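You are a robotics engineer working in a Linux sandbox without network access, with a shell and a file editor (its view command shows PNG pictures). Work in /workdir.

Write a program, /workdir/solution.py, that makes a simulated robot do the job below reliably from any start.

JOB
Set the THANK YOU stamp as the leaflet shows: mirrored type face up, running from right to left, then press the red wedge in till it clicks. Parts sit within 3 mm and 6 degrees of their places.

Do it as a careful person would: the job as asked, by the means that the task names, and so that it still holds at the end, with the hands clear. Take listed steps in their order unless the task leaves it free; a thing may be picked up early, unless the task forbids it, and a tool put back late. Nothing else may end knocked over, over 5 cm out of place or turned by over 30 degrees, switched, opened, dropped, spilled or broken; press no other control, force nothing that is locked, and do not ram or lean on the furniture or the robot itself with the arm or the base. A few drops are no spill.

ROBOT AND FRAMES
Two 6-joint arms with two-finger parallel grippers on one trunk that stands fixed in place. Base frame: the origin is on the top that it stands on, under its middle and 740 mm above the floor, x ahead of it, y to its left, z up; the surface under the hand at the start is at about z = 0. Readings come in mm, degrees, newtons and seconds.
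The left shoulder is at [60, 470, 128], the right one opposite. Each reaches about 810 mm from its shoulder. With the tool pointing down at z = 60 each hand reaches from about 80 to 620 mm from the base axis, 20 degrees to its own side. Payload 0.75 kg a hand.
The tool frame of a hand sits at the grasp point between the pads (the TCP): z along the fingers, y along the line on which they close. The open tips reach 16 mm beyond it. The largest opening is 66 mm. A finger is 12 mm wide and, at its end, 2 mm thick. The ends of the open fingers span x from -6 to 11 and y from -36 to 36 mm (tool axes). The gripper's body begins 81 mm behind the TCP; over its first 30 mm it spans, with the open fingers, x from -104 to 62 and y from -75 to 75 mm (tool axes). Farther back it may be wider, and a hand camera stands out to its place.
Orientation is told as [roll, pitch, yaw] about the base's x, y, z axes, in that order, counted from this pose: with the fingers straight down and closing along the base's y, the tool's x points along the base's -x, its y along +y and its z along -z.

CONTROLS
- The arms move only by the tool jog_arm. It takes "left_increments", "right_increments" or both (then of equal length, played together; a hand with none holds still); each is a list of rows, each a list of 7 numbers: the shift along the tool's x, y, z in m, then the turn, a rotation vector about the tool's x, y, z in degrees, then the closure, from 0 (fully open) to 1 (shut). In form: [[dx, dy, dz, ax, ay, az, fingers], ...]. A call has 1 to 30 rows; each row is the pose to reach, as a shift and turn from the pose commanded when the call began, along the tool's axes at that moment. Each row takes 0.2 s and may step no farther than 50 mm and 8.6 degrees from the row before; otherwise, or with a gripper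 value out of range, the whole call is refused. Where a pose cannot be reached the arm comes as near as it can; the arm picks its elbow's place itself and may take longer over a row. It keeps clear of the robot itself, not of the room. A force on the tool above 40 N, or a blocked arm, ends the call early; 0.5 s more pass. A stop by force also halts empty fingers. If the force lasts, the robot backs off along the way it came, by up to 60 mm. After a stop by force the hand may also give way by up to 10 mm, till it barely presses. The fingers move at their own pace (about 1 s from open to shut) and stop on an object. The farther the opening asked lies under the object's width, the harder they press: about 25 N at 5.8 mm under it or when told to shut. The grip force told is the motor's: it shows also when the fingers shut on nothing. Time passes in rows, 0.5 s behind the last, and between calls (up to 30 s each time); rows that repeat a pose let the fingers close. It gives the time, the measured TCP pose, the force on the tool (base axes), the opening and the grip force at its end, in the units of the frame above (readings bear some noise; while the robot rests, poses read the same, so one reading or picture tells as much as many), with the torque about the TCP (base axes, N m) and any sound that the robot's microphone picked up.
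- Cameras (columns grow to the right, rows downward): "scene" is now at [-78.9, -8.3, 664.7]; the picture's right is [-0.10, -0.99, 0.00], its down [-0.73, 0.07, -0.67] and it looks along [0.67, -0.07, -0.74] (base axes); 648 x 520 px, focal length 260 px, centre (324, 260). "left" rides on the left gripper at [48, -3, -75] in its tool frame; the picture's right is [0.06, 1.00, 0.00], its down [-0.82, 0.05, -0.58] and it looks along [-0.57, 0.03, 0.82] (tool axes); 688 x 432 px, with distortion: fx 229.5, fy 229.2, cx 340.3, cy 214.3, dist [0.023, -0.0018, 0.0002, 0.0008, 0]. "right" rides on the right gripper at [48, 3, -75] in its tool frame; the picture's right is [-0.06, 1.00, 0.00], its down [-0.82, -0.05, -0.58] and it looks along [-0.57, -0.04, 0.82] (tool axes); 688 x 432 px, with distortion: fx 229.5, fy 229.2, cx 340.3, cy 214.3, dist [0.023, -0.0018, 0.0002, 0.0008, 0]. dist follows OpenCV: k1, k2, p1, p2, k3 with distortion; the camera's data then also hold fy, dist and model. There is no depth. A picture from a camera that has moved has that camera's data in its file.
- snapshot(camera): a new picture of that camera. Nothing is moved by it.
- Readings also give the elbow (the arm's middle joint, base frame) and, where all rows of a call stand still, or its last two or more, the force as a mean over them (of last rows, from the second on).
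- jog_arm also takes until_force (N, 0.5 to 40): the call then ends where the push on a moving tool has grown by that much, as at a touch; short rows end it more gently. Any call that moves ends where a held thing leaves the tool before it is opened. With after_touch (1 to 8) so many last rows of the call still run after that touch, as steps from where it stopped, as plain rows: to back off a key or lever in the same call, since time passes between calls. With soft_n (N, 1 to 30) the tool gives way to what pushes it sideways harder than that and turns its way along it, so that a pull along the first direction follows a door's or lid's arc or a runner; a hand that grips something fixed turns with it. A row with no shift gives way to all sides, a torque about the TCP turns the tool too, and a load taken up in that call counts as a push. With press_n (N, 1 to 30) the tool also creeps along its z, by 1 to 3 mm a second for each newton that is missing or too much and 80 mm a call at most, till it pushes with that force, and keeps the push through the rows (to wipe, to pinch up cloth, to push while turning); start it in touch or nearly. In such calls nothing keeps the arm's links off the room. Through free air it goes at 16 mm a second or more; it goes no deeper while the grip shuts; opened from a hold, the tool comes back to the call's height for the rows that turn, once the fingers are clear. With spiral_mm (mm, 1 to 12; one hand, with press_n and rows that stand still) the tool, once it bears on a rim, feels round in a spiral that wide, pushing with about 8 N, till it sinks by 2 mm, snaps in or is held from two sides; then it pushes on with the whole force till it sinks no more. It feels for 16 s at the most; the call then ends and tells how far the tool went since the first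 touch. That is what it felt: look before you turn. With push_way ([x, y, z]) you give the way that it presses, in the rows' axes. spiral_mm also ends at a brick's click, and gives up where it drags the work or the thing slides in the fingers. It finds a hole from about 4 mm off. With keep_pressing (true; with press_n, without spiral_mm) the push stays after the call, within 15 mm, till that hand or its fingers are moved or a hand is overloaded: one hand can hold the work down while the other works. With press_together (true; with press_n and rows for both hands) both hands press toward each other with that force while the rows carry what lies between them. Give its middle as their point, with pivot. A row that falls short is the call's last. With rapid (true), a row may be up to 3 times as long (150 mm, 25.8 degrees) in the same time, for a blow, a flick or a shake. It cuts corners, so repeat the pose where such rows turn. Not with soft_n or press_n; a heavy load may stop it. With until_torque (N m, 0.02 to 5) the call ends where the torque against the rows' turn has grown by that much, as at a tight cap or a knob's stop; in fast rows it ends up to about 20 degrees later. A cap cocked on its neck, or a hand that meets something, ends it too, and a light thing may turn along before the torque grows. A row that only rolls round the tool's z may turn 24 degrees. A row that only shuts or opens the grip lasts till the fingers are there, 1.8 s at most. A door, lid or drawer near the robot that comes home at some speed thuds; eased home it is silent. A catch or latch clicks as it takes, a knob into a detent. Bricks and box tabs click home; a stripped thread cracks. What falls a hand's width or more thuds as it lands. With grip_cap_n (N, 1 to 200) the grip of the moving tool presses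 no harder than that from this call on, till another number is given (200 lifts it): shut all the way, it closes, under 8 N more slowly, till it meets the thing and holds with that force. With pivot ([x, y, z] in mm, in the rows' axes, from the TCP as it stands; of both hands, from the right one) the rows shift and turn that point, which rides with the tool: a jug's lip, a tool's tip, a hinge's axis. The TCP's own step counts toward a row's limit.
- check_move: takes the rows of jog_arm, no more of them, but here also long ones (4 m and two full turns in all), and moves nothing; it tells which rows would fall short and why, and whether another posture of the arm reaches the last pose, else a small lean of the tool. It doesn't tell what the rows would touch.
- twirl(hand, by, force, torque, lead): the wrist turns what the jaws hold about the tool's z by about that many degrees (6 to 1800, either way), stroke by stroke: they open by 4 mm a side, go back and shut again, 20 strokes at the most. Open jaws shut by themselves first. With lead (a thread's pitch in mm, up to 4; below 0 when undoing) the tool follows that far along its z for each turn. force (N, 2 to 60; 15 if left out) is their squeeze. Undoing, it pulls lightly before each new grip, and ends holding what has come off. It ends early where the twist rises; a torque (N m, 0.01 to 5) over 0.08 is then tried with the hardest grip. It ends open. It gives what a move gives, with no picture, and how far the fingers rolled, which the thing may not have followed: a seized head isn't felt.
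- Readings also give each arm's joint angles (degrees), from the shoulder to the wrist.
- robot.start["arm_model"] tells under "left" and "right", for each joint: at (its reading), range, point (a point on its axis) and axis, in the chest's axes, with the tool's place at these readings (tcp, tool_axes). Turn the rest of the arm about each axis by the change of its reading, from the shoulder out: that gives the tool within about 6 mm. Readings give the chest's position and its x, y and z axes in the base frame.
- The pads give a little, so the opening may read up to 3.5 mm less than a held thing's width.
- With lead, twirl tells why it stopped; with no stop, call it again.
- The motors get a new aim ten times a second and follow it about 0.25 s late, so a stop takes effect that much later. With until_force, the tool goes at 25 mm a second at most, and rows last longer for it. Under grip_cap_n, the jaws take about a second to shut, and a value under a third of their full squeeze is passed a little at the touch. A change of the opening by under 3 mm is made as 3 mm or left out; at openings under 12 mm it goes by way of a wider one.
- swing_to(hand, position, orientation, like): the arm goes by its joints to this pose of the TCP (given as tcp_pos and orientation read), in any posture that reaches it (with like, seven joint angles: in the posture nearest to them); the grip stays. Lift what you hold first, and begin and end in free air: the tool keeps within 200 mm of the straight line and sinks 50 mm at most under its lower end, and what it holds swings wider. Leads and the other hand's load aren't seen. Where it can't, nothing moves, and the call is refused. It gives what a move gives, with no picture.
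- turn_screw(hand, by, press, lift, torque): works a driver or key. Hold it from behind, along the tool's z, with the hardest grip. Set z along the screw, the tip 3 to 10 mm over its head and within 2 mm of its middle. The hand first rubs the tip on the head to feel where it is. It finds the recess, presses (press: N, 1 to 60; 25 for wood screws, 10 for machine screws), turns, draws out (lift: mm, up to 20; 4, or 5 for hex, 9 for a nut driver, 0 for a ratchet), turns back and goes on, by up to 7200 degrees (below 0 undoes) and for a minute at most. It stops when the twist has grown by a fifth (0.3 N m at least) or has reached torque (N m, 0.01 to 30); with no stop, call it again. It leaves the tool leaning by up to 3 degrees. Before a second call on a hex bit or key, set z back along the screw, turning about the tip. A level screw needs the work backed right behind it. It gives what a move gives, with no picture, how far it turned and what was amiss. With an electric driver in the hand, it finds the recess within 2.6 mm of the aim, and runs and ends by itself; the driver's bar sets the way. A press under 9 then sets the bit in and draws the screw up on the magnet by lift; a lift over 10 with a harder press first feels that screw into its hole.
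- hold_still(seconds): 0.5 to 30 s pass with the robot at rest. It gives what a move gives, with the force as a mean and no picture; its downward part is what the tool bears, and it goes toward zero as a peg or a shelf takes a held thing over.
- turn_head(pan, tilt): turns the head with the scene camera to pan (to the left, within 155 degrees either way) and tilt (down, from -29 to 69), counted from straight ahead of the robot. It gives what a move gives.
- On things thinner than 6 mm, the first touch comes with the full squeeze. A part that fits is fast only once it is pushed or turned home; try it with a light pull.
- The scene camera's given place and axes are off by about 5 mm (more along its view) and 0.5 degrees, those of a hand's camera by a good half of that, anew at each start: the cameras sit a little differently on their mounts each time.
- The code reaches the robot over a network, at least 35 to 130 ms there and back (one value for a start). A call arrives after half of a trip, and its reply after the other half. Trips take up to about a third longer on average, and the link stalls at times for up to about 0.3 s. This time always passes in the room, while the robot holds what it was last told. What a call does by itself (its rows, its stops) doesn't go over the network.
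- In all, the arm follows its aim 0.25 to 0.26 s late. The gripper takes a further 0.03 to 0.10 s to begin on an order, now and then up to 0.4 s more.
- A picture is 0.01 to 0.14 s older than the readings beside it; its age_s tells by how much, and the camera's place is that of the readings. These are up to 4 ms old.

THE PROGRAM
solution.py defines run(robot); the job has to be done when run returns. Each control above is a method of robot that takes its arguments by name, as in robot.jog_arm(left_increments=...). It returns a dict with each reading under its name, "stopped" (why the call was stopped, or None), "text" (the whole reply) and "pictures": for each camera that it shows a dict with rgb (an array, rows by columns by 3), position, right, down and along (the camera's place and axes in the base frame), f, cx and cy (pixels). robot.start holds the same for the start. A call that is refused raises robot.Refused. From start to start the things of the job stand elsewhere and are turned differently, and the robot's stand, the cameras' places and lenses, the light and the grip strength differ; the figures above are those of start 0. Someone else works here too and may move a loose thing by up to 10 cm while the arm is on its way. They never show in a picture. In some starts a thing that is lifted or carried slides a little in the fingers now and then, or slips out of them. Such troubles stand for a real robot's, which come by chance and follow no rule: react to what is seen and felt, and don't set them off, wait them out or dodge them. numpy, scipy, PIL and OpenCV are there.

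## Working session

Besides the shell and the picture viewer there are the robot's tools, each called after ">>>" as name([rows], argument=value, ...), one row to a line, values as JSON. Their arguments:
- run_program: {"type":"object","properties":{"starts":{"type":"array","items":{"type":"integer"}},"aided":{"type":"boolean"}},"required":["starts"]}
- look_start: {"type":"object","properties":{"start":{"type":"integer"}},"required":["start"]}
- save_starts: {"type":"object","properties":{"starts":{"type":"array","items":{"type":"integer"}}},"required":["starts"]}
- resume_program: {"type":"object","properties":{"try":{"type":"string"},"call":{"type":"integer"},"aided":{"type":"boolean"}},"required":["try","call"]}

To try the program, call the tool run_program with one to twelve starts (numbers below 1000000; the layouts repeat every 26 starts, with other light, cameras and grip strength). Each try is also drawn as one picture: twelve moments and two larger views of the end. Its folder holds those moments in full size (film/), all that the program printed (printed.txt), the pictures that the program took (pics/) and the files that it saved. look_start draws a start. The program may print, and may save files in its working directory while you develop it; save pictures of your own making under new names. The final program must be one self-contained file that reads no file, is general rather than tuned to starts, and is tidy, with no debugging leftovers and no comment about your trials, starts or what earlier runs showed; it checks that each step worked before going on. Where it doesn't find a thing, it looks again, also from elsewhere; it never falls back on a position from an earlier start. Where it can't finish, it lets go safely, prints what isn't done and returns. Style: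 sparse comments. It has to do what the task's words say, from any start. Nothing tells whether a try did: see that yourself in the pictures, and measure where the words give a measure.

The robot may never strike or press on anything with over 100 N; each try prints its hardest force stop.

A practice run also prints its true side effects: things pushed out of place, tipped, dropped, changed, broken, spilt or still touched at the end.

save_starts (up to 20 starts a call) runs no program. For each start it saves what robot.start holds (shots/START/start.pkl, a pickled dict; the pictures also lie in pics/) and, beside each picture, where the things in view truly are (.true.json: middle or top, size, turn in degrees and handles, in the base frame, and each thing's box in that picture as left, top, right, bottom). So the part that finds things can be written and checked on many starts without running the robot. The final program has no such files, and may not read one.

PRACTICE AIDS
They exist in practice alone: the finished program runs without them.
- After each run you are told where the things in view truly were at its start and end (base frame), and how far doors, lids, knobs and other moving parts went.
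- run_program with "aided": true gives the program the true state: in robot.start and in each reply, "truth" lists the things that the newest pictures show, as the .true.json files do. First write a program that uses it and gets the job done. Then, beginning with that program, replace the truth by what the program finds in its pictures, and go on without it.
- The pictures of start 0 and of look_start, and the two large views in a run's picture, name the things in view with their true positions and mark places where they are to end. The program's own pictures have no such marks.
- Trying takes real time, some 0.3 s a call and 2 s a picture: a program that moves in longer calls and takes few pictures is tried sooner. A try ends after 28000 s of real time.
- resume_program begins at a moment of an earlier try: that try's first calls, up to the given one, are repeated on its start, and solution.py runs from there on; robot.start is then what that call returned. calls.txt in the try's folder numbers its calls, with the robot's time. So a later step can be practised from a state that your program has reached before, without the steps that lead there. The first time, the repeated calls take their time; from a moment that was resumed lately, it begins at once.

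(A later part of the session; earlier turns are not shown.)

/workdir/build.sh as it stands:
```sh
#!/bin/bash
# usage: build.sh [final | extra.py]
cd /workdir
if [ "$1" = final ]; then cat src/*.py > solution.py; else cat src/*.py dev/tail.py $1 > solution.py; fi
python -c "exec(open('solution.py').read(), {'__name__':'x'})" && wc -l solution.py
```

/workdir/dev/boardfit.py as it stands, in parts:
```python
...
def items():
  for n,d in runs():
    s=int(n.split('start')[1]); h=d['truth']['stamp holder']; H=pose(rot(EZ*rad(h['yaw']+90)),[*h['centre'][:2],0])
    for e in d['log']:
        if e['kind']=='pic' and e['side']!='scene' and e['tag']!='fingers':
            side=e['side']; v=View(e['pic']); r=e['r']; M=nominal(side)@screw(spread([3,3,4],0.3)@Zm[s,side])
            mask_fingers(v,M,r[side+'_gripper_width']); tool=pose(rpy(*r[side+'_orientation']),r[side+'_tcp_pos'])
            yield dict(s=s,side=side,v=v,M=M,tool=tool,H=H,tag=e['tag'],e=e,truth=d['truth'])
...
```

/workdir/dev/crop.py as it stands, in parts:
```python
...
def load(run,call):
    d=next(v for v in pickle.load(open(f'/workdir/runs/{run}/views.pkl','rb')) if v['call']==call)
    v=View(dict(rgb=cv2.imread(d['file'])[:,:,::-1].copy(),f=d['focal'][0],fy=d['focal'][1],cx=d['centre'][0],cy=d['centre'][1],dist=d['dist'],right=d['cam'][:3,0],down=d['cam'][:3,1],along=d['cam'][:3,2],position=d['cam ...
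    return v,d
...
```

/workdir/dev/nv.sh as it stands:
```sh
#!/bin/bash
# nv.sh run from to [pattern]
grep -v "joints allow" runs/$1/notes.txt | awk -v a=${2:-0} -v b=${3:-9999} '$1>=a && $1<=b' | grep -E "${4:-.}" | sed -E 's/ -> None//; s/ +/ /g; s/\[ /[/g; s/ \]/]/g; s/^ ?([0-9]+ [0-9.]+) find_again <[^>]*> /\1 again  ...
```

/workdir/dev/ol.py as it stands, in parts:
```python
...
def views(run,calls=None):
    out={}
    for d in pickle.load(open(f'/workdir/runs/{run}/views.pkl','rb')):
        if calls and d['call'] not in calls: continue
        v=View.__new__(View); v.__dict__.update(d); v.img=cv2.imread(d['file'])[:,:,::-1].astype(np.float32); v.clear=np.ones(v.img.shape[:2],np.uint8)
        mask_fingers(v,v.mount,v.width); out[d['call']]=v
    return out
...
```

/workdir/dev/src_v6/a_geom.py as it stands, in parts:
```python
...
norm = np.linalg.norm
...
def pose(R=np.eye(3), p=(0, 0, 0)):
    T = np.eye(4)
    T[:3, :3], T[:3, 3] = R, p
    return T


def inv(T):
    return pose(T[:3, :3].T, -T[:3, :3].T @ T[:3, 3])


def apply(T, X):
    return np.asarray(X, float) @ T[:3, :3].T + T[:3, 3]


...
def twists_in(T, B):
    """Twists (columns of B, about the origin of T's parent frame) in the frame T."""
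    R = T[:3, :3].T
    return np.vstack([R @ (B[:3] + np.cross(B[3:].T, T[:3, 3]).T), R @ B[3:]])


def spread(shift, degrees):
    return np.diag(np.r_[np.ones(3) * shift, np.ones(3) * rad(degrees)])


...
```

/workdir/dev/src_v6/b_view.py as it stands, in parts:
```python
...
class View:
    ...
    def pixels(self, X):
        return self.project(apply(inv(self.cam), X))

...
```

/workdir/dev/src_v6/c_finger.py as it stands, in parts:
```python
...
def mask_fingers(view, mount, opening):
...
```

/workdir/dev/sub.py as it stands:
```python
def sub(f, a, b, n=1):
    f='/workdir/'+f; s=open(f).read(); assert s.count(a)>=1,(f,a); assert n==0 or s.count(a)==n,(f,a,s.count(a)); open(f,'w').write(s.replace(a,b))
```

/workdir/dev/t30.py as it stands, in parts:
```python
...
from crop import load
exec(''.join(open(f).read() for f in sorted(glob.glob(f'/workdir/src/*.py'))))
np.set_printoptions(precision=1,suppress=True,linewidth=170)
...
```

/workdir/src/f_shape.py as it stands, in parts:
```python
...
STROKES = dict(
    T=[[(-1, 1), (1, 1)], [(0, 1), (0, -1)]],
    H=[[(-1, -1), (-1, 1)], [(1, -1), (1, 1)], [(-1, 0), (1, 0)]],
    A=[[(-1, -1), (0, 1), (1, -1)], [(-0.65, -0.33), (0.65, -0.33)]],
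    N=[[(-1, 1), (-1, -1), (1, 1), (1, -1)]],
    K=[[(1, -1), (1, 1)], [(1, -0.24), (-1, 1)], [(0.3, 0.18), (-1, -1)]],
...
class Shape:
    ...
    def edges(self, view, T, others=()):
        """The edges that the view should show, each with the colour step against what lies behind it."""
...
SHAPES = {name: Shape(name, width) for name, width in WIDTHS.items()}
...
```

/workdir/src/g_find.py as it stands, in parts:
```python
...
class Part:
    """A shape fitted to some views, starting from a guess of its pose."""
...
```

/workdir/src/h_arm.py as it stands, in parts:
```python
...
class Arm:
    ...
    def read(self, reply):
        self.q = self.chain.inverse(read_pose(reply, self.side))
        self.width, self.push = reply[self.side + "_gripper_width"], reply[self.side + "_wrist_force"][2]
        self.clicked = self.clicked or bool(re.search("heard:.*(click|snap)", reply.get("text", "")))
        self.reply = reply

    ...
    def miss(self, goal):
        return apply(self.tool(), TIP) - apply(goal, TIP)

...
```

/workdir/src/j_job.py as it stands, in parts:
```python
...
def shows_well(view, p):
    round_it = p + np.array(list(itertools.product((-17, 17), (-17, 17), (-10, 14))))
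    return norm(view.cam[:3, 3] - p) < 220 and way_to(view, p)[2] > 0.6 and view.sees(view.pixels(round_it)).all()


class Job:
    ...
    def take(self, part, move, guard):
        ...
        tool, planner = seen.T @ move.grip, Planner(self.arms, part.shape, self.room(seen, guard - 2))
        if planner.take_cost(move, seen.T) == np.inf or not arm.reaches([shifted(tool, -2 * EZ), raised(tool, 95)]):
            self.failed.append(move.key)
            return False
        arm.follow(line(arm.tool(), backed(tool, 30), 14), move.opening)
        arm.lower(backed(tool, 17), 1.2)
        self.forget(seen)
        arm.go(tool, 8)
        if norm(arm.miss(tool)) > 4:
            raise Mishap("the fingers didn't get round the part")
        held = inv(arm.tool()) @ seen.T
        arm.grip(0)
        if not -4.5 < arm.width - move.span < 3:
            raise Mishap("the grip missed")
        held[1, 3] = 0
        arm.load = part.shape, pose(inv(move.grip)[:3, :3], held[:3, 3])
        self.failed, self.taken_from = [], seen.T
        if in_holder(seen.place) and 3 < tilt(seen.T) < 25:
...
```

```bash
cd /workdir; cat > dev/t31.py <<'EOF'
import sys,glob,pickle,time,functools,collections
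sys.path.insert(0,'/workdir/dev')
from crop import load
exec(''.join(open(f).read() for f in sorted(glob.glob(f'/workdir/{sys.argv[1]}/*.py'))))
np.set_printoptions(precision=2,suppress=True,linewidth=170)
def view(run,c):
    v0,d=load(run,c); v=View.__new__(View); v.__dict__=v0.__dict__; mask_fingers(v,d['mount'],d['width']); return v,d
D=pickle.load(open('/tmp/w/faces.pkl','rb')); C=collections.defaultdict(list); key=None
for d in D:
    if key!=(d['run'],d['call']): key=(d['run'],d['call']); v,e=view(*key)
    if shows_well(v,d['T'][:3,3]) and d['fac']>0.7:
        m=Part(SHAPES[d['name']],[v],d['T'],spread(2,4),d['others']).match
        if m is not None: C[d['name']].append(m)
for n,m in C.items(): print(n,len(m),np.percentile(m,[0,5,20,50,90]))
C=collections.defaultdict(list)
for f in sorted(glob.glob('/workdir/runs/0[23][09]_*/views.pkl')):
    for d in pickle.load(open(f,'rb')):
        if d['load'] and d['load'][0] in STROKES or d['load'] and d['load'][0]=='heart':
            v,e=view(f.split('/')[3],d['call']); held=d['load'][1]
            B=twists_in(pose(held[:3,:3]),spread([2.5,.5,2.5],[1.2,6,1.2])); sh=SHAPES[d['load'][0]]
            p=Part(sh,[v],Part(sh,[v],v.cam@inv(d['mount'])@held,B,[],20).T,.7*B,[])
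            if p.match is not None: C[d['load'][0]].append(p.match)
for n,m in C.items(): print('held',n,len(m),np.percentile(m,[0,5,20,50,90]))
EOF
export OMP_NUM_THREADS=1; python3 dev/t31.py src > /tmp/w/a.txt 2>&1 & python3 dev/t31.py dev/src_v6 > /tmp/w/b.txt 2>&1; wait; paste /tmp/w/a.txt /tmp/w/b.txt; ./build.sh
```

```text
A 38 [0.93 0.95 0.96 0.96 0.97]	A 38 [0.87 0.9  0.94 0.95 0.97]
U 47 [0.93 0.94 0.95 0.96 0.97]	U 47 [0.87 0.89 0.92 0.95 0.96]
L 63 [0.86 0.9  0.92 0.94 0.96]	L 63 [0.86 0.88 0.91 0.95 0.97]
H 38 [0.93 0.94 0.95 0.96 0.97]	H 38 [0.89 0.91 0.93 0.95 0.97]
Y 46 [0.92 0.93 0.95 0.96 0.97]	Y 46 [0.88 0.88 0.92 0.95 0.97]
E 47 [0.91 0.92 0.93 0.94 0.95]	E 47 [0.85 0.87 0.9  0.93 0.96]
T 38 [0.93 0.93 0.96 0.97 0.97]	T 38 [0.85 0.89 0.93 0.96 0.97]
O 36 [0.95 0.95 0.96 0.97 0.97]	O 36 [0.9  0.91 0.95 0.96 0.97]
N 37 [0.91 0.94 0.95 0.96 0.97]	N 37 [0.83 0.86 0.91 0.95 0.96]
heart 28 [0.96 0.97 0.97 0.98 0.98]	heart 28 [0.95 0.96 0.97 0.98 0.98]
K 47 [0.88 0.91 0.94 0.96 0.97]	K 47 [0.8  0.85 0.91 0.94 0.97]
held T 56 [0.85 0.86 0.88 0.91 0.95]	held T 56 [0.67 0.68 0.71 0.81 0.9 ]
held H 44 [0.85 0.89 0.9  0.91 0.94]	held H 44 [0.78 0.79 0.81 0.83 0.9 ]
held A 47 [0.82 0.83 0.86 0.89 0.95]	held A 47 [0.7  0.74 0.77 0.81 0.9 ]
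held N 48 [0.73 0.81 0.86 0.88 0.94]	held N 48 [0.59 0.68 0.74 0.79 0.91]
held K 52 [0.75 0.76 0.87 0.9  0.93]	held K 52 [0.65 0.72 0.77 0.83 0.89]
held heart 44 [0.88 0.91 0.92 0.92 0.95]	held heart 44 [0.81 0.86 0.87 0.91 0.93]
held Y 44 [0.84 0.87 0.89 0.92 0.94]	held Y 44 [0.76 0.79 0.84 0.88 0.92]
held O 44 [0.88 0.91 0.92 0.93 0.95]	held O 44 [0.8  0.81 0.87 0.89 0.91]
held U 51 [0.86 0.88 0.9  0.93 0.95]	held U 51 [0.81 0.82 0.85 0.87 0.89]
1939 solution.py
```

>>> run_program(starts=[144,153,154,155,156,157,158,159,160,161,162,163], aided=true)

```text
start 144: the program ran to its end; ended at 584 s after 363 calls; force stops 0; side effects: none; picture: runs/031_start144/film.png
truly, at the start (base frame, mm): letter t block middle [195.0, 180.0, 8.0], turned 17.0 degrees; letter h block middle [350.0, -322.0, 12.0], turned 92.0 degrees; letter a block middle [269.0, -321.0, 12.0], turned -60.0 degrees; letter n block middle [443.0, 292.0, 12.0], turned 141.0 degrees; letter k block middle [278.0, -247.0, 20.0], turned 31.0 degrees; heart block middle [447.0, 175.0, 12.0], turned 19.0 degrees; letter y block middle [267.0, 180.0, 20.0], turned -15.0 degrees; letter o block middle [444.0, 225.0, 12.0], turned 108.0 degrees; letter u block middle [403.0, -308.0, 12.0], turned 65.0 degrees; locking wedge middle [278.0, -172.0, 15.0], turned 22.0 degrees; stamp holder middle [302.0, 7.0, 19.0], turned -90.0 degrees; type board middle [317.0, 7.0, 8.0], turned -90.0 degrees; letter e block middle [277.0, 220.0, 20.0], turned -95.0 degrees; letter l block middle [357.0, -206.0, 20.0], turned -87.0 degrees; leaflet middle [580.0, -56.0, 133.0], turned -91.0 degrees
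truly, at the end (base frame, mm): letter t block middle [302.0, -77.0, 32.0], turned -90.0 degrees; letter h block middle [302.0, -60.0, 32.0], turned 90.0 degrees; letter a block middle [302.0, -41.0, 32.0], turned -90.0 degrees; letter n block middle [302.0, -22.0, 32.0], turned 90.0 degrees; letter k block middle [302.0, -4.0, 32.0], turned -90.0 degrees; heart block middle [302.0, 16.0, 32.0], turned -90.0 degrees; letter y block middle [302.0, 35.0, 32.0], turned -90.0 degrees; letter o block middle [302.0, 54.0, 32.0], turned 90.0 degrees; letter u block middle [302.0, 74.0, 32.0], turned -90.0 degrees; locking wedge middle [302.0, 92.0, 31.0], turned -90.0 degrees; letter e block middle [277.0, 220.0, 20.0], turned -95.0 degrees; letter l block middle [357.0, -206.0, 20.0], turned -87.0 degrees; stamp holder middle [302.0, 7.0, 19.0], turned -90.0 degrees
The type is set and the wedge has clicked in.
calls 363 sim 584 real 1023 cpu 41 mishaps ['208 travel there is no free way', '209 travel there is no free way']

start 153: the program ran to its end; ended at 390 s after 268 calls; force stops 0; side effects: none; picture: runs/031_start153/film.png
truly, at the start (base frame, mm): letter t block middle [285.0, 178.0, 12.0], turned -120.0 degrees; letter h block middle [154.0, -179.0, 20.0], turned 122.0 degrees; letter a block middle [58.0, -260.0, 12.0], turned -176.0 degrees; letter n block middle [166.0, 247.0, 20.0], turned -80.0 degrees; letter k block middle [109.0, -155.0, 20.0], turned 106.0 degrees; heart block middle [241.0, 209.0, 20.0], turned -180.0 degrees; letter y block middle [181.0, 347.0, 12.0], turned -56.0 degrees; letter o block middle [151.0, 178.0, 20.0], turned 57.0 degrees; letter u block middle [184.0, -241.0, 20.0], turned -137.0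 degrees; locking wedge middle [112.0, -244.0, 15.0], turned -180.0 degrees; leaflet middle [428.0, 80.0, 133.0], turned -93.0 degrees; letter l block middle [207.0, -206.0, 20.0], turned -87.0 degrees; stamp holder middle [152.0, 7.0, 19.0], turned -90.0 degrees; type board middle [167.0, 7.0, 8.0], turned -90.0 degrees; letter e block middle [127.0, 220.0, 20.0], turned -95.0 degrees
truly, at the end (base frame, mm): letter t block middle [152.0, -78.0, 32.0], turned -90.0 degrees; letter h block middle [152.0, -60.0, 32.0], turned 90.0 degrees; letter a block middle [153.0, -41.0, 32.0], turned -90.0 degrees; letter n block middle [152.0, -22.0, 32.0], turned -90.0 degrees; letter k block middle [153.0, -4.0, 32.0], turned -90.0 degrees; heart block middle [153.0, 15.0, 32.0], turned -90.0 degrees; letter y block middle [152.0, 35.0, 32.0], turned -90.0 degrees; letter o block middle [152.0, 53.0, 32.0], turned 90.0 degrees; letter u block middle [153.0, 73.0, 32.0], turned -90.0 degrees; locking wedge middle [153.0, 91.0, 31.0], turned -90.0 degrees; letter l block middle [207.0, -206.0, 20.0], turned -87.0 degrees; letter e block middle [127.0, 220.0, 20.0], turned -95.0 degrees; leaflet middle [428.0, 80.0, 133.0], turned -93.0 degrees; stamp holder middle [153.0, 6.0, 19.0], turned -90.0 degrees
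The type is set and the wedge has clicked in.
calls 268 sim 390 real 756 cpu 23 mishaps []

start 154: the program ran to its end; ended at 523 s after 339 calls; force stops 0; side effects: none; picture: runs/031_start154/film.png
truly, at the start (base frame, mm): letter t block middle [376.0, 167.0, 20.0], turned -149.0 degrees; letter h block middle [349.0, -316.0, 12.0], turned -118.0 degrees; letter a block middle [304.0, -241.0, 20.0], turned 87.0 degrees; letter n block middle [194.0, 255.0, 10.0], turned 155.0 degrees; letter k block middle [380.0, -315.0, 9.0], turned 63.0 degrees; heart block middle [337.0, 324.0, 12.0], turned -113.0 degrees; letter y block middle [440.0, 231.0, 12.0], turned -98.0 degrees; letter o block middle [407.0, 350.0, 12.0], turned -109.0 degrees; letter u block middle [359.0, -136.0, 20.0], turned -91.0 degrees; locking wedge middle [318.0, -199.0, 15.0], turned 151.0 degrees; letter e block middle [277.0, 220.0, 20.0], turned -95.0 degrees; stamp holder middle [302.0, 7.0, 19.0], turned -90.0 degrees; type board middle [317.0, 7.0, 8.0], turned -90.0 degrees; letter l block middle [357.0, -206.0, 20.0], turned -87.0 degrees; leaflet middle [571.0, 115.0, 133.0], turned -91.0 degrees
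truly, at the end (base frame, mm): letter t block middle [302.0, -78.0, 32.0], turned -90.0 degrees; letter h block middle [302.0, -60.0, 32.0], turned 90.0 degrees; letter a block middle [302.0, -41.0, 32.0], turned -90.0 degrees; letter n block middle [302.0, -22.0, 32.0], turned 90.0 degrees; letter k block middle [302.0, -4.0, 32.0], turned -90.0 degrees; heart block middle [302.0, 16.0, 32.0], turned -90.0 degrees; letter y block middle [302.0, 35.0, 32.0], turned -90.0 degrees; letter o block middle [302.0, 54.0, 32.0], turned -90.0 degrees; letter u block middle [302.0, 73.0, 32.0], turned -90.0 degrees; locking wedge middle [302.0, 91.0, 31.0], turned -90.0 degrees; letter e block middle [277.0, 220.0, 20.0], turned -95.0 degrees; letter l block middle [357.0, -206.0, 20.0], turned -87.0 degrees; stamp holder middle [302.0, 7.0, 19.0], turned -90.0 degrees
The type is set and the wedge has clicked in.
calls 339 sim 523 real 998 cpu 33 mishaps []

start 155: the program ran to its end; ended at 508 s after 323 calls; force stops 0; side effects: none; picture: runs/031_start155/film.png
truly, at the start (base frame, mm): letter t block middle [404.0, 351.0, 12.0], turned 82.0 degrees; letter h block middle [376.0, -245.0, 20.0], turned 109.0 degrees; letter a block middle [357.0, -322.0, 12.0], turned 67.0 degrees; letter n block middle [245.0, 160.0, 20.0], turned 89.0 degrees; letter k block middle [212.0, -301.0, 12.0], turned 30.0 degrees; heart block middle [380.0, 273.0, 20.0], turned 24.0 degrees; letter y block middle [308.0, 260.0, 20.0], turned 145.0 degrees; letter o block middle [264.0, 354.0, 12.0], turned 78.0 degrees; letter u block middle [207.0, -201.0, 16.0], turned 58.0 degrees; locking wedge middle [319.0, -181.0, 15.0], turned 5.0 degrees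; letter e block middle [277.0, 220.0, 20.0], turned -95.0 degrees; stamp holder middle [302.0, 7.0, 19.0], turned -90.0 degrees; type board middle [317.0, 7.0, 8.0], turned -90.0 degrees; letter l block middle [357.0, -206.0, 20.0], turned -87.0 degrees; leaflet middle [563.0, -89.0, 133.0], turned -95.0 degrees
truly, at the end (base frame, mm): letter t block middle [302.0, -77.0, 32.0], turned -90.0 degrees; letter h block middle [302.0, -60.0, 32.0], turned 90.0 degrees; letter a block middle [302.0, -41.0, 32.0], turned -90.0 degrees; letter n block middle [302.0, -22.0, 32.0], turned 90.0 degrees; letter k block middle [302.0, -4.0, 32.0], turned -90.0 degrees; heart block middle [302.0, 16.0, 32.0], turned -90.0 degrees; letter y block middle [302.0, 35.0, 32.0], turned -90.0 degrees; letter o block middle [302.0, 54.0, 32.0], turned 90.0 degrees; letter u block middle [302.0, 74.0, 32.0], turned -90.0 degrees; locking wedge middle [302.0, 91.0, 31.0], turned -90.0 degrees; letter e block middle [277.0, 220.0, 20.0], turned -95.0 degrees; letter l block middle [357.0, -206.0, 20.0], turned -87.0 degrees; stamp holder middle [302.0, 7.0, 19.0], turned -90.0 degrees
The type is set and the wedge has clicked in.
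calls 323 sim 508 real 941 cpu 41 mishaps []

start 156: the program ran to its end; ended at 556 s after 349 calls; force stops 0; side effects: none; picture: runs/031_start156/film.png
truly, at the start (base frame, mm): letter t block middle [264.0, 289.0, 12.0], turned 19.0 degrees; letter h block middle [351.0, -359.0, 16.0], turned -151.0 degrees; letter a block middle [242.0, -234.0, 20.0], turned -10.0 degrees; letter n block middle [431.0, 142.0, 12.0], turned -61.0 degrees; letter k block middle [256.0, -374.0, 9.0], turned -40.0 degrees; heart block middle [445.0, 196.0, 12.0], turned 73.0 degrees; letter y block middle [259.0, 122.0, 20.0], turned -50.0 degrees; letter o block middle [343.0, 291.0, 12.0], turned 140.0 degrees; letter u block middle [294.0, -270.0, 20.0], turned 86.0 degrees; locking wedge middle [206.0, -279.0, 7.0], turned 173.0 degrees; stamp holder middle [302.0, -43.0, 19.0], turned -90.0 degrees; type board middle [317.0, -43.0, 8.0], turned -90.0 degrees; letter e block middle [277.0, 170.0, 20.0], turned -95.0 degrees; letter l block middle [357.0, -256.0, 20.0], turned -87.0 degrees; leaflet middle [571.0, -59.0, 133.0], turned -88.0 degrees
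truly, at the end (base frame, mm): letter t block middle [301.0, -127.0, 32.0], turned -90.0 degrees; letter h block middle [301.0, -110.0, 32.0], turned -90.0 degrees; letter a block middle [301.0, -91.0, 32.0], turned -90.0 degrees; letter n block middle [301.0, -72.0, 32.0], turned -90.0 degrees; letter k block middle [301.0, -54.0, 32.0], turned -90.0 degrees; heart block middle [302.0, -34.0, 32.0], turned -90.0 degrees; letter y block middle [302.0, -14.0, 32.0], turned -90.0 degrees; letter o block middle [302.0, 4.0, 32.0], turned 90.0 degrees; letter u block middle [301.0, 24.0, 32.0], turned -90.0 degrees; locking wedge middle [302.0, 42.0, 31.0], turned -90.0 degrees; letter l block middle [357.0, -256.0, 20.0], turned -87.0 degrees; letter e block middle [277.0, 170.0, 20.0], turned -95.0 degrees; stamp holder middle [302.0, -43.0, 19.0], turned -90.0 degrees; type board middle [317.0, -43.0, 8.0], turned -90.0 degrees
The type is set and the wedge has clicked in.
calls 349 sim 556 real 1041 cpu 37 mishaps []

start 157: the program ran to its end; ended at 468 s after 317 calls; force stops 0; side effects: none; picture: runs/031_start157/film.png
truly, at the start (base frame, mm): letter t block middle [241.0, 272.0, 16.0], turned 165.0 degrees; letter h block middle [190.0, -310.0, 20.0], turned 19.0 degrees; letter a block middle [217.0, -196.0, 20.0], turned -180.0 degrees; letter n block middle [207.0, 163.0, 20.0], turned 32.0 degrees; letter k block middle [241.0, -370.0, 12.0], turned -107.0 degrees; heart block middle [282.0, 242.0, 12.0], turned -65.0 degrees; letter y block middle [291.0, 122.0, 12.0], turned 162.0 degrees; letter o block middle [155.0, 299.0, 12.0], turned -82.0 degrees; letter u block middle [142.0, -254.0, 20.0], turned 125.0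 degrees; locking wedge middle [102.0, -262.0, 15.0], turned 144.0 degrees; leaflet middle [426.0, -9.0, 133.0], turned -92.0 degrees; type board middle [167.0, -43.0, 8.0], turned -90.0 degrees; stamp holder middle [152.0, -43.0, 19.0], turned -90.0 degrees; letter l block middle [207.0, -256.0, 20.0], turned -87.0 degrees; letter e block middle [127.0, 170.0, 20.0], turned -95.0 degrees
truly, at the end (base frame, mm): letter t block middle [152.0, -128.0, 32.0], turned -90.0 degrees; letter h block middle [151.0, -110.0, 32.0], turned 90.0 degrees; letter a block middle [152.0, -91.0, 32.0], turned -90.0 degrees; letter n block middle [152.0, -72.0, 32.0], turned 90.0 degrees; letter k block middle [152.0, -54.0, 32.0], turned -90.0 degrees; heart block middle [152.0, -34.0, 32.0], turned -90.0 degrees; letter y block middle [152.0, -15.0, 32.0], turned -90.0 degrees; letter o block middle [152.0, 4.0, 32.0], turned -90.0 degrees; letter u block middle [152.0, 23.0, 32.0], turned -90.0 degrees; locking wedge middle [152.0, 41.0, 31.0], turned -90.0 degrees; letter l block middle [207.0, -256.0, 20.0], turned -87.0 degrees; letter e block middle [127.0, 170.0, 20.0], turned -95.0 degrees; stamp holder middle [152.0, -43.0, 19.0], turned -90.0 degrees; type board middle [167.0, -43.0, 8.0], turned -90.0 degrees
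The type is set and the wedge has clicked in.
calls 317 sim 468 real 953 cpu 32 mishaps []

start 158: the program ran to its end; ended at 524 s after 333 calls; force stops 0; side effects: none; picture: runs/031_start158/film.png
truly, at the start (base frame, mm): letter t block middle [289.0, 215.0, 20.0], turned -11.0 degrees; letter h block middle [257.0, -273.0, 12.0], turned 180.0 degrees; letter a block middle [163.0, -265.0, 12.0], turned -38.0 degrees; letter n block middle [386.0, 240.0, 12.0], turned -42.0 degrees; letter k block middle [294.0, -209.0, 20.0], turned -36.0 degrees; heart block middle [364.0, 392.0, 12.0], turned -99.0 degrees; letter y block middle [212.0, 382.0, 12.0], turned -7.0 degrees; letter o block middle [156.0, 288.0, 16.0], turned 82.0 degrees; letter u block middle [300.0, -268.0, 12.0], turned -167.0 degrees; locking wedge middle [161.0, -142.0, 7.0], turned -175.0 degrees; letter l block middle [307.0, -156.0, 20.0], turned -87.0 degrees; stamp holder middle [252.0, 57.0, 19.0], turned -90.0 degrees; type board middle [267.0, 57.0, 8.0], turned -90.0 degrees; leaflet middle [530.0, 95.0, 133.0], turned -95.0 degrees; letter e block middle [227.0, 270.0, 20.0], turned -95.0 degrees
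truly, at the end (base frame, mm): letter t block middle [253.0, -28.0, 32.0], turned -90.0 degrees; letter h block middle [253.0, -10.0, 32.0], turned -90.0 degrees; letter a block middle [253.0, 9.0, 32.0], turned -90.0 degrees; letter n block middle [253.0, 28.0, 32.0], turned -90.0 degrees; letter k block middle [253.0, 46.0, 32.0], turned -90.0 degrees; heart block middle [253.0, 66.0, 32.0], turned -90.0 degrees; letter y block middle [253.0, 85.0, 32.0], turned -90.0 degrees; letter o block middle [253.0, 104.0, 32.0], turned -90.0 degrees; letter u block middle [253.0, 123.0, 32.0], turned -90.0 degrees; locking wedge middle [253.0, 141.0, 31.0], turned 90.0 degrees; letter e block middle [227.0, 270.0, 20.0], turned -95.0 degrees; letter l block middle [307.0, -156.0, 20.0], turned -87.0 degrees; stamp holder middle [253.0, 57.0, 19.0], turned -90.0 degrees; type board middle [267.0, 57.0, 8.0], turned -90.0 degrees; leaflet middle [530.0, 95.0, 133.0], turned -95.0 degrees
The type is set and the wedge has clicked in.
calls 333 sim 524 real 953 cpu 44 mishaps []

start 159: the program ran to its end; ended at 547 s after 345 calls; force stops 0; side effects: none; picture: runs/031_start159/film.png
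truly, at the start (base frame, mm): letter t block middle [155.0, 356.0, 12.0], turned -118.0 degrees; letter h block middle [231.0, -241.0, 20.0], turned -114.0 degrees; letter a block middle [48.0, -277.0, 9.0], turned -69.0 degrees; letter n block middle [293.0, 312.0, 12.0], turned 150.0 degrees; letter k block middle [48.0, -234.0, 9.0], turned 36.0 degrees; heart block middle [57.0, 204.0, 16.0], turned 172.0 degrees; letter y block middle [218.0, 280.0, 20.0], turned -139.0 degrees; letter o block middle [278.0, 216.0, 12.0], turned 152.0 degrees; letter u block middle [189.0, -248.0, 20.0], turned 54.0 degrees; locking wedge middle [166.0, -183.0, 15.0], turned 12.0 degrees; leaflet middle [430.0, 127.0, 133.0], turned -87.0 degrees; letter l block middle [207.0, -206.0, 20.0], turned -87.0 degrees; stamp holder middle [152.0, 7.0, 19.0], turned -90.0 degrees; type board middle [167.0, 7.0, 8.0], turned -90.0 degrees; letter e block middle [127.0, 220.0, 20.0], turned -95.0 degrees
truly, at the end (base frame, mm): letter t block middle [152.0, -78.0, 32.0], turned -90.0 degrees; letter h block middle [152.0, -60.0, 32.0], turned -90.0 degrees; letter a block middle [152.0, -41.0, 32.0], turned -90.0 degrees; letter n block middle [152.0, -22.0, 32.0], turned 90.0 degrees; letter k block middle [152.0, -4.0, 32.0], turned -90.0 degrees; heart block middle [152.0, 16.0, 32.0], turned -90.0 degrees; letter y block middle [152.0, 35.0, 32.0], turned -90.0 degrees; letter o block middle [153.0, 54.0, 32.0], turned -90.0 degrees; letter u block middle [153.0, 73.0, 32.0], turned -90.0 degrees; locking wedge middle [152.0, 91.0, 31.0], turned -90.0 degrees; letter l block middle [207.0, -206.0, 20.0], turned -87.0 degrees; letter e block middle [127.0, 220.0, 20.0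], turned -95.0 degrees; leaflet middle [430.0, 127.0, 133.0], turned -87.0 degrees
The type is set and the wedge has clicked in.
calls 345 sim 547 real 1007 cpu 36 mishaps []

start 160: the program ran to its end; ended at 548 s after 337 calls; force stops 0; side effects: none; picture: runs/031_start160/film.png
truly, at the start (base frame, mm): letter t block middle [232.0, 229.0, 20.0], turned -178.0 degrees; letter h block middle [190.0, -105.0, 20.0], turned 111.0 degrees; letter a block middle [150.0, -112.0, 20.0], turned -17.0 degrees; letter n block middle [174.0, 389.0, 12.0], turned 126.0 degrees; letter k block middle [215.0, -195.0, 20.0], turned -27.0 degrees; heart block middle [335.0, 214.0, 12.0], turned -61.0 degrees; letter y block middle [324.0, 312.0, 16.0], turned -49.0 degrees; letter o block middle [289.0, 400.0, 12.0], turned -120.0 degrees; letter u block middle [146.0, -209.0, 20.0], turned -134.0 degrees; locking wedge middle [199.0, -268.0, 7.0], turned -110.0 degrees; letter l block middle [257.0, -156.0, 20.0], turned -87.0 degrees; leaflet middle [470.0, 2.0, 133.0], turned -90.0 degrees; letter e block middle [177.0, 270.0, 20.0], turned -95.0 degrees; stamp holder middle [202.0, 57.0, 19.0], turned -90.0 degrees; type board middle [217.0, 57.0, 8.0], turned -90.0 degrees
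truly, at the end (base frame, mm): letter t block middle [202.0, -28.0, 32.0], turned -90.0 degrees; letter h block middle [202.0, -10.0, 32.0], turned 90.0 degrees; letter a block middle [202.0, 9.0, 32.0], turned -90.0 degrees; letter n block middle [202.0, 28.0, 32.0], turned -90.0 degrees; letter k block middle [202.0, 46.0, 32.0], turned -90.0 degrees; heart block middle [202.0, 66.0, 32.0], turned -90.0 degrees; letter y block middle [202.0, 85.0, 32.0], turned -90.0 degrees; letter o block middle [202.0, 104.0, 32.0], turned -90.0 degrees; letter u block middle [202.0, 124.0, 32.0], turned -90.0 degrees; locking wedge middle [202.0, 141.0, 31.0], turned -90.0 degrees; letter e block middle [176.0, 270.0, 20.0], turned -95.0 degrees; letter l block middle [257.0, -156.0, 20.0], turned -87.0 degrees; stamp holder middle [202.0, 57.0, 19.0], turned -90.0 degrees; type board middle [217.0, 57.0, 8.0], turned -90.0 degrees
The type is set and the wedge has clicked in.
calls 337 sim 548 real 1009 cpu 56 mishaps []

start 161: the program ran to its end; ended at 510 s after 317 calls; force stops 0; side effects: none; picture: runs/031_start161/film.png
truly, at the start (base frame, mm): letter t block middle [255.0, 299.0, 12.0], turned -110.0 degrees; letter h block middle [220.0, -311.0, 20.0], turned -21.0 degrees; letter a block middle [201.0, -214.0, 20.0], turned 19.0 degrees; letter n block middle [327.0, 306.0, 12.0], turned -6.0 degrees; letter k block middle [180.0, -261.0, 20.0], turned -46.0 degrees; heart block middle [107.0, 186.0, 16.0], turned 144.0 degrees; letter y block middle [246.0, 217.0, 20.0], turned -38.0 degrees; letter o block middle [345.0, 163.0, 12.0], turned -42.0 degrees; letter u block middle [249.0, -218.0, 20.0], turned -152.0 degrees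; locking wedge middle [127.0, -364.0, 7.0], turned 21.0 degrees; leaflet middle [468.0, -142.0, 133.0], turned -93.0 degrees; letter l block middle [257.0, -256.0, 20.0], turned -87.0 degrees; stamp holder middle [202.0, -43.0, 19.0], turned -90.0 degrees; type board middle [217.0, -43.0, 8.0], turned -90.0 degrees; letter e block middle [177.0, 170.0, 20.0], turned -95.0 degrees
truly, at the end (base frame, mm): letter t block middle [202.0, -127.0, 32.0], turned -90.0 degrees; letter h block middle [202.0, -109.0, 32.0], turned 90.0 degrees; letter a block middle [202.0, -90.0, 32.0], turned -90.0 degrees; letter n block middle [202.0, -72.0, 32.0], turned -90.0 degrees; letter k block middle [202.0, -53.0, 32.0], turned -90.0 degrees; heart block middle [202.0, -34.0, 32.0], turned -90.0 degrees; letter y block middle [202.0, -14.0, 32.0], turned -90.0 degrees; letter o block middle [202.0, 4.0, 32.0], turned -90.0 degrees; letter u block middle [202.0, 24.0, 32.0], turned -90.0 degrees; locking wedge middle [202.0, 42.0, 31.0], turned -90.0 degrees; letter l block middle [257.0, -256.0, 20.0], turned -87.0 degrees; letter e block middle [177.0, 170.0, 20.0], turned -95.0 degrees; leaflet middle [468.0, -142.0, 133.0], turned -93.0 degrees; stamp holder middle [202.0, -43.0, 19.0], turned -90.0 degrees; type board middle [217.0, -43.0, 8.0], turned -90.0 degrees
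The type is set and the wedge has clicked in.
calls 317 sim 510 real 945 cpu 37 mishaps []

start 162: the program ran to its end; ended at 515 s after 336 calls; force stops 1, the hardest at 44 N; side effects: none; picture: runs/031_start162/film.png
truly, at the start (base frame, mm): letter t block middle [191.0, 213.0, 20.0], turned -71.0 degrees; letter h block middle [207.0, -304.0, 20.0], turned -96.0 degrees; letter a block middle [203.0, -372.0, 12.0], turned 107.0 degrees; letter n block middle [150.0, 223.0, 20.0], turned -162.0 degrees; letter k block middle [257.0, -368.0, 12.0], turned 35.0 degrees; heart block middle [215.0, 274.0, 16.0], turned -24.0 degrees; letter y block middle [274.0, 270.0, 12.0], turned 148.0 degrees; letter o block middle [162.0, 301.0, 12.0], turned 170.0 degrees; letter u block middle [207.0, -208.0, 20.0], turned -85.0 degrees; locking wedge middle [58.0, -275.0, 7.0], turned -152.0 degrees; leaflet middle [429.0, -136.0, 133.0], turned -91.0 degrees; stamp holder middle [152.0, -43.0, 19.0], turned -90.0 degrees; type board middle [167.0, -43.0, 8.0], turned -90.0 degrees; letter l block middle [207.0, -256.0, 20.0], turned -87.0 degrees; letter e block middle [127.0, 170.0, 20.0], turned -95.0 degrees
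truly, at the end (base frame, mm): letter t block middle [152.0, -128.0, 32.0], turned -90.0 degrees; letter h block middle [152.0, -110.0, 32.0], turned -90.0 degrees; letter a block middle [152.0, -91.0, 32.0], turned -90.0 degrees; letter n block middle [152.0, -72.0, 32.0], turned -90.0 degrees; letter k block middle [152.0, -54.0, 32.0], turned -90.0 degrees; heart block middle [152.0, -34.0, 32.0], turned -90.0 degrees; letter y block middle [152.0, -15.0, 32.0], turned -90.0 degrees; letter o block middle [152.0, 4.0, 32.0], turned 90.0 degrees; letter u block middle [152.0, 23.0, 32.0], turned -90.0 degrees; locking wedge middle [152.0, 41.0, 31.0], turned -89.0 degrees; letter l block middle [208.0, -256.0, 20.0], turned -87.0 degrees; letter e block middle [127.0, 170.0, 20.0], turned -95.0 degrees; leaflet middle [429.0, -136.0, 133.0], turned -91.0 degrees; stamp holder middle [152.0, -43.0, 19.0], turned -90.0 degrees; type board middle [167.0, -43.0, 8.0], turned -90.0 degrees
The type is set and the wedge has clicked in.
calls 336 sim 515 real 1009 cpu 37 mishaps ['249 grip stopped in row 1 (right hand): the for']

start 163: the program ran to its end; ended at 484 s after 305 calls; force stops 0; side effects: none; picture: runs/031_start163/film.png
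truly, at the start (base frame, mm): letter t block middle [322.0, 298.0, 12.0], turned 22.0 degrees; letter h block middle [307.0, -304.0, 20.0], turned -96.0 degrees; letter a block middle [201.0, -266.0, 20.0], turned -97.0 degrees; letter n block middle [253.0, 270.0, 12.0], turned -94.0 degrees; letter k block middle [202.0, -357.0, 12.0], turned -106.0 degrees; heart block middle [259.0, 217.0, 20.0], turned -77.0 degrees; letter y block middle [390.0, 247.0, 12.0], turned 115.0 degrees; letter o block middle [157.0, 185.0, 12.0], turned 91.0 degrees; letter u block middle [292.0, -221.0, 20.0], turned -161.0 degrees; locking wedge middle [212.0, -197.0, 15.0], turned 62.0 degrees; letter l block middle [307.0, -256.0, 20.0], turned -87.0 degrees; leaflet middle [477.0, -21.0, 133.0], turned -89.0 degrees; letter e block middle [227.0, 170.0, 20.0], turned -95.0 degrees; stamp holder middle [252.0, -43.0, 19.0], turned -90.0 degrees; type board middle [267.0, -43.0, 8.0], turned -90.0 degrees
truly, at the end (base frame, mm): letter t block middle [252.0, -127.0, 32.0], turned -90.0 degrees; letter h block middle [251.0, -110.0, 32.0], turned -90.0 degrees; letter a block middle [252.0, -91.0, 32.0], turned -90.0 degrees; letter n block middle [252.0, -72.0, 32.0], turned -90.0 degrees; letter k block middle [252.0, -54.0, 32.0], turned -90.0 degrees; heart block middle [252.0, -34.0, 32.0], turned -90.0 degrees; letter y block middle [252.0, -15.0, 32.0], turned -90.0 degrees; letter o block middle [252.0, 4.0, 32.0], turned 90.0 degrees; letter u block middle [252.0, 24.0, 32.0], turned -90.0 degrees; locking wedge middle [252.0, 41.0, 31.0], turned -91.0 degrees; letter l block middle [307.0, -256.0, 20.0], turned -87.0 degrees; letter e block middle [227.0,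 170.0, 20.0], turned -95.0 degrees; stamp holder middle [252.0, -43.0, 19.0], turned -90.0 degrees; type board middle [267.0, -43.0, 8.0], turned -90.0 degrees
The type is set and the wedge has clicked in.
calls 305 sim 484 real 898 cpu 27 mishaps []
```

```bash
cd /workdir; W=210 dev/nv.sh 031_start144 200 216 '.' | head -40; echo; W=210 dev/nv.sh 031_start162 238 262 '.' | head -50
```

```text
201 315.0 lower [0.3 34.4 64.3] az90 lean13 0.8 miss [-0.1 -0.8 -1.1]  F[1.5, -1.3, 3.7] 
202 316.4 go [0.3 34.4 51.3] az90 lean13 6 miss [-0.5 0.6 -0.4]  F[1.9, -1.3, 3.3] 
203 317.8 go [0.3 29.2 51.3] az90 lean13 4 miss [-0.3 2. -0.4]  F[-4.2, 7.2, 0.2] 
204 318.8 grip 30.9 31.0 
205 320.1 go [0.2 30.2 93.6] az90 lean13 miss [-0.4 2.2 0.1]  F[0.4, -0.5, -4.4] 
206 320.1 again view[-3. 95. 159.] -> <Y [0.3 30. 32.5] yaw-90 tilt0 flat m0.91 q0.60 n1 | err [0.3 0. 0.] yaw-90 tilt0> 
206 320.1 > survey O
208 323.8 plan [142.4 218.4 11.8] az107 lean90 False -> <left ('O', 'left', 0, 91) cost19.9 open33 aside [-54. 90. 20.5] az90 lean0> (0.7s)
208 323.8 > take <O [142.4 218.4 11.8] yaw107 tilt90 flat m0.87 q0.47 n3 | err [0.4 -0.6 -0.2] yaw108 tilt90> <left ('O', 'left', 0, 91) cost19.9 open33 aside [-54. 90. 20.5] az90 lean0> 131
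208 323.8 MISHAP travel there is no free way
208 323.8 > recover
208 323.8 > survey O
209 323.8 plan [142.4 218.4 11.8] az107 lean90 False -> <left ('O', 'left', 0, 91) cost23.9 open33 aside [-54. 90. 20.5] az90 lean0> (0.8s)
209 323.8 > take <O [142.4 218.4 11.8] yaw107 tilt90 flat m0.87 q0.47 n3 | err [0.4 -0.6 -0.2] yaw108 tilt90> <left ('O', 'left', 0, 91) cost23.9 open33 aside [-54. 90. 20.5] az90 lean0> 131
209 323.8 MISHAP travel there is no free way
209 323.8 > recover
209 323.8 > survey O
210 323.8 plan [142.4 218.4 11.8] az107 lean90 False -> <left ('O', 'left', 0, 165) cost48.6 open37 aside [-54. 90. 18.3] az0 lean90> (2.0s)
210 323.8 > take <O [142.4 218.4 11.8] yaw107 tilt90 flat m0.87 q0.47 n3 | err [0.4 -0.6 -0.2] yaw108 tilt90> <left ('O', 'left', 0, 165) cost48.6 open37 aside [-54. 90. 18.3] az0 lean90> 131
211 335.0 travel [129.9 258.2 54.5] az-73 lean40 37.0 miss [-0.7 1.6 -0.]  F[1.1, 0.0, 2.7] 
212 335.0 again view[127. 272. 144.] -> <O [142.4 218.4 11.8] yaw108 tilt90 flat m0.87 q0.48 n3 | err [0.4 -0.6 -0.2] yaw108 tilt90> 
213 335.0 reaches -> True 
215 337.6 lower [135.3 241. 33.1] az-72 lean40 1.2 miss [0.7 0.9 1.2]  F[-4.9, 1.8, 2.1] 
216 339.0 go [138.6 230.5 20.1] az-72 lean40 8 miss [0. -0.2 -0.1]  F[-5.1, 2.3, 2.6] 

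238 354.3 grip 30.9 30.9 
239 355.6 go [-0.1 73. 93.4] az-90 lean1 miss [0.1 1.4 -0.6]  F[-0.7, 1.0, -4.3] 
240 355.6 again view[-1. 25. 166.] -> <U [-0.1 67. 32.5] yaw-89 tilt0 flat m0.95 q0.74 n1 | err [-0.1 -0. -0.] yaw-90 tilt0> 
240 355.6 > survey wedge
242 360.1 plan [-93.5 -231.9 7.] az-158 lean90 False -> <right ('wedge', 'right', 0, 40) cost39.3 open36 aside [-54. -90. 15.] az30 lean90> (2.1s)
242 360.1 > take <wedge [-93.5 -231.9 7.] yaw-158 tilt90 flat m0.00 q0.61 n2 | err [0.5 -0.9 -0.] yaw-152 tilt90> <right ('wedge', 'right', 0, 40) cost39.3 open36 aside [-54. -90. 15.] az30 lean90> 131
243 366.2 travel [-89.2 -230.5 66.5] az-162 lean0 36.0 miss [0.4 -0.5 0.7]  F[-0.6, 0.2, 3.1] 
244 366.2 again view[-136. -243. 141.] -> <wedge [-93.7 -231.2 7.] yaw-173 tilt90 flat m0.00 q0.69 n1 | err [0.3 -0.2 -0.] yaw-152 tilt90> 
245 366.2 reaches -> True 
247 368.8 lower [-89.4 -229.8 38.5] az-162 lean0 1.2 miss [-0.3 0.5 1.2]  F[-0.7, 0.6, 3.4] 
248 370.1 go [-89.4 -229.8 21.5] az-162 lean0 8 miss [1.5 0.8 3.2]  F[-0.7, -5.9, 21.4] 
249 371.0 TEXT jog_arm stopped in row 1 (right hand): the force on the tool passed its limit at 44 N (the readings are from after the stop); the commanded pose is now the measured one ['stopped in row 1 (right 
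249 371.0 MISHAP grip stopped in row 1 (right hand): the force on the tool passed its limit at 44 N (the readings are from after the stop); the commanded pose is now the measured one
249 371.0 > recover
250 371.9 grip 34.0 34.1 
252 374.3 > survey wedge
255 380.4 travel [-83.5 -231.7 119.7] az-150 lean0 66.0 miss [-1.2 0.4 0.4]  F[0.2, -0.4, 3.1] 
256 380.4 look_at [-94.1 -234. 12.5] None -> view[-129. -253. 194.] 
258 387.5 travel [-42.6 -230.7 80.4] az0 lean25 66.0 miss [2.4 -0.3 0.4]  F[1.3, 0.8, 3.6] 
259 387.5 look_at [-94.1 -234. 12.5] -> view[35. -235. 127.] 
259 387.5 examine [-94.1 -234. 12.5] -> <wedge [-93.9 -234.1 7.] yaw-58 tilt90 flat m0.00 q0.62 n2 | err [0.1 -0.1 0.] yaw-163 tilt90> (2.2s)
259 387.5 plan [-93.9 -234.1 7.] az-58 lean90 False -> <right ('wedge', 'right', 0, 8) cost39.0 open36 aside [-54. -90. 15.] az30 lean90> (2.0s)
259 387.5 > take <wedge [-93.9 -234.1 7.] yaw-58 tilt90 flat m0.00 q0.62 n2 | err [0.1 -0.1 0.] yaw-163 tilt90> <right ('wedge', 'right', 0, 8) cost39.0 open36 aside [-54. -90. 15.] az30 lean90> 131
260 393.8 travel [-98.3 -235.3 66.5] az16 lean0 36.0 miss [0. 0.2 -0.3]  F[0.3, 1.1, 3.4] 
261 393.8 again view[-51. -225. 140.] -> <wedge [-94.1 -234.2 7.] yaw-72 tilt90 flat m0.00 q0.58 n3 | err [-0.1 -0.2 -0.] yaw-163 tilt90> 
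262 393.8 reaches -> True 
```

```bash
cd /workdir; W=210 dev/nv.sh 031_start162 0 60 'wedge' | head; export OMP_NUM_THREADS=1; cd /tmp/w && python3 /workdir/dev/replay.py 031_start162 2>&1 | tail -1; cd /workdir; cat > dev/over.py <<'EOF'
"""over.py out RUN name call:posecall ... crops with the believed outline of a part"""
import sys,glob,pickle
sys.path.insert(0,'/workdir/dev')
from crop import load
exec(''.join(open(f).read() for f in sorted(glob.glob('/workdir/src/*.py'))))
run,name=sys.argv[2:4]; V=pickle.load(open(f'/workdir/runs/{run}/views.pkl','rb')); ims=[]
for a in sys.argv[4:]:
    c=int(a.split(':')[0]); v,d=load(run,c); i=next(i for i,e in enumerate(V) if e['call']==int(a.split(':')[-1])); T=V[i]['parts'][name]
    im=cv2.imread(d['file']); h=40; u,w=np.rint(v.pixels(T[:3,3])).astype(int); im=cv2.copyMakeBorder(im,400,400,400,400,0)[w+400-h:w+400+h,u+400-h:u+400+h]
    im=cv2.resize(im,(400,400),interpolation=cv2.INTER_CUBIC)
    for p in (v.pixels(apply(T,SHAPES[name].edges(v,T)[:,:3]))-[u-h,w-h]+.5)*5: cv2.circle(im,tuple(np.rint(p).astype(int)),1,(0,255,0),-1)
    cv2.putText(im,a,(5,15),0,.5,(0,0,255)); ims.append(im); print(a,T.round(2)[:3].tolist(),d['truth'][name])
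n=min(4,len(ims)); ims+=[0*ims[0]]*(-len(ims)%n)
cv2.imwrite(sys.argv[1],np.vstack([np.hstack(ims[i:i+n]) for i in range(0,len(ims),n)]))
EOF
python3 -c "
import pickle;print([v['call'] for v in pickle.load(open('/workdir/runs/031_start162/views.pkl','rb'))])"
```

```text
 17 28.5 examine [-94.1 -229. 12.5] -> <wedge [-93.5 -231.9 7.] yaw-158 tilt90 flat m0.00 q0.61 n2 | err [0.5 0.1 -0.] yaw-152 tilt90> (1.8s)
031_start162 74
[7, 9, 11, 13, 15, 17, 19, 21, 24, 26, 28, 30, 33, 35, 37, 39, 41, 48, 50, 59, 63, 70, 72, 80, 84, 92, 97, 99, 106, 108, 118, 122, 130, 132, 141, 145, 152, 154, 161, 165, 172, 174, 180, 185, 192, 194, 202, 206, 213, 215, 221, 225, 232, 234, 240, 244, 256, 259, 261, 269, 274, 277, 286, 291, 293, 295, 298, 305, 307, 317, 319, 321, 323, 335]
```

```bash
cd /workdir; python3 dev/over.py pics/x.png 031_start162 wedge 15:244 17:244 244:244 256:261 259:261 261:261
```

```text
15:244 [[-0.0, 0.3, 0.95, -93.49], [-0.0, -0.95, 0.3, -231.9], [1.0, -0.0, 0.0, 6.99]] (array([ -94., -232.,    7.]), -152.0, 90)
17:244 [[-0.0, 0.3, 0.95, -93.49], [-0.0, -0.95, 0.3, -231.9], [1.0, -0.0, 0.0, 6.99]] (array([ -94., -232.,    7.]), -152.0, 90)
244:244 [[-0.0, 0.3, 0.95, -93.49], [-0.0, -0.95, 0.3, -231.9], [1.0, -0.0, 0.0, 6.99]] (array([ -94., -231.,    7.]), -152.0, 90)
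256:261 [[0.0, 0.27, 0.96, -93.93], [-0.0, -0.96, 0.27, -234.08], [1.0, -0.0, -0.0, 7.0]] (array([ -94., -234.,    7.]), -163.0, 90)
259:261 [[0.0, 0.27, 0.96, -93.93], [-0.0, -0.96, 0.27, -234.08], [1.0, -0.0, -0.0, 7.0]] (array([ -94., -234.,    7.]), -163.0, 90)
261:261 [[0.0, 0.27, 0.96, -93.93], [-0.0, -0.96, 0.27, -234.08], [1.0, -0.0, -0.0, 7.0]] (array([ -94., -234.,    7.]), -163.0, 90)
```

View /workdir/pics/x.png

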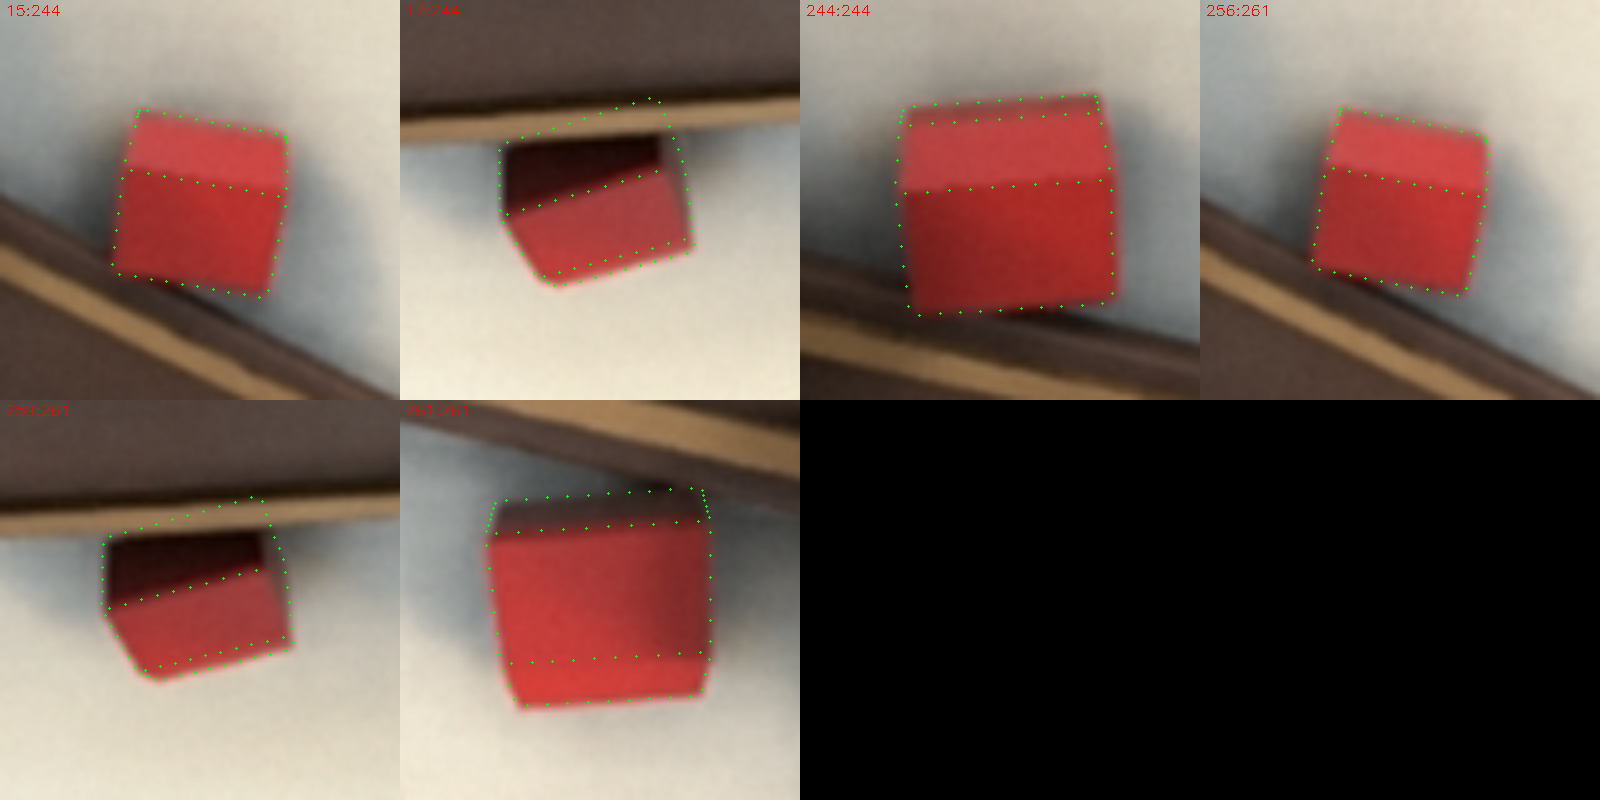

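```bash
cd /workdir; cat > /tmp/ed.py <<'EOF'
import sys; sys.path.insert(0,'/workdir/dev')
from sub import sub
J='src/j_job.py'
sub(J,'''        if norm(arm.miss(tool)) > 4:
''','''        if norm(arm.miss(tool)) > 4 or arm.miss(tool)[2] > 2 and arm.push > 14:
''')
EOF
python3 /tmp/ed.py; ./build.sh
```

```text
1939 solution.py
```

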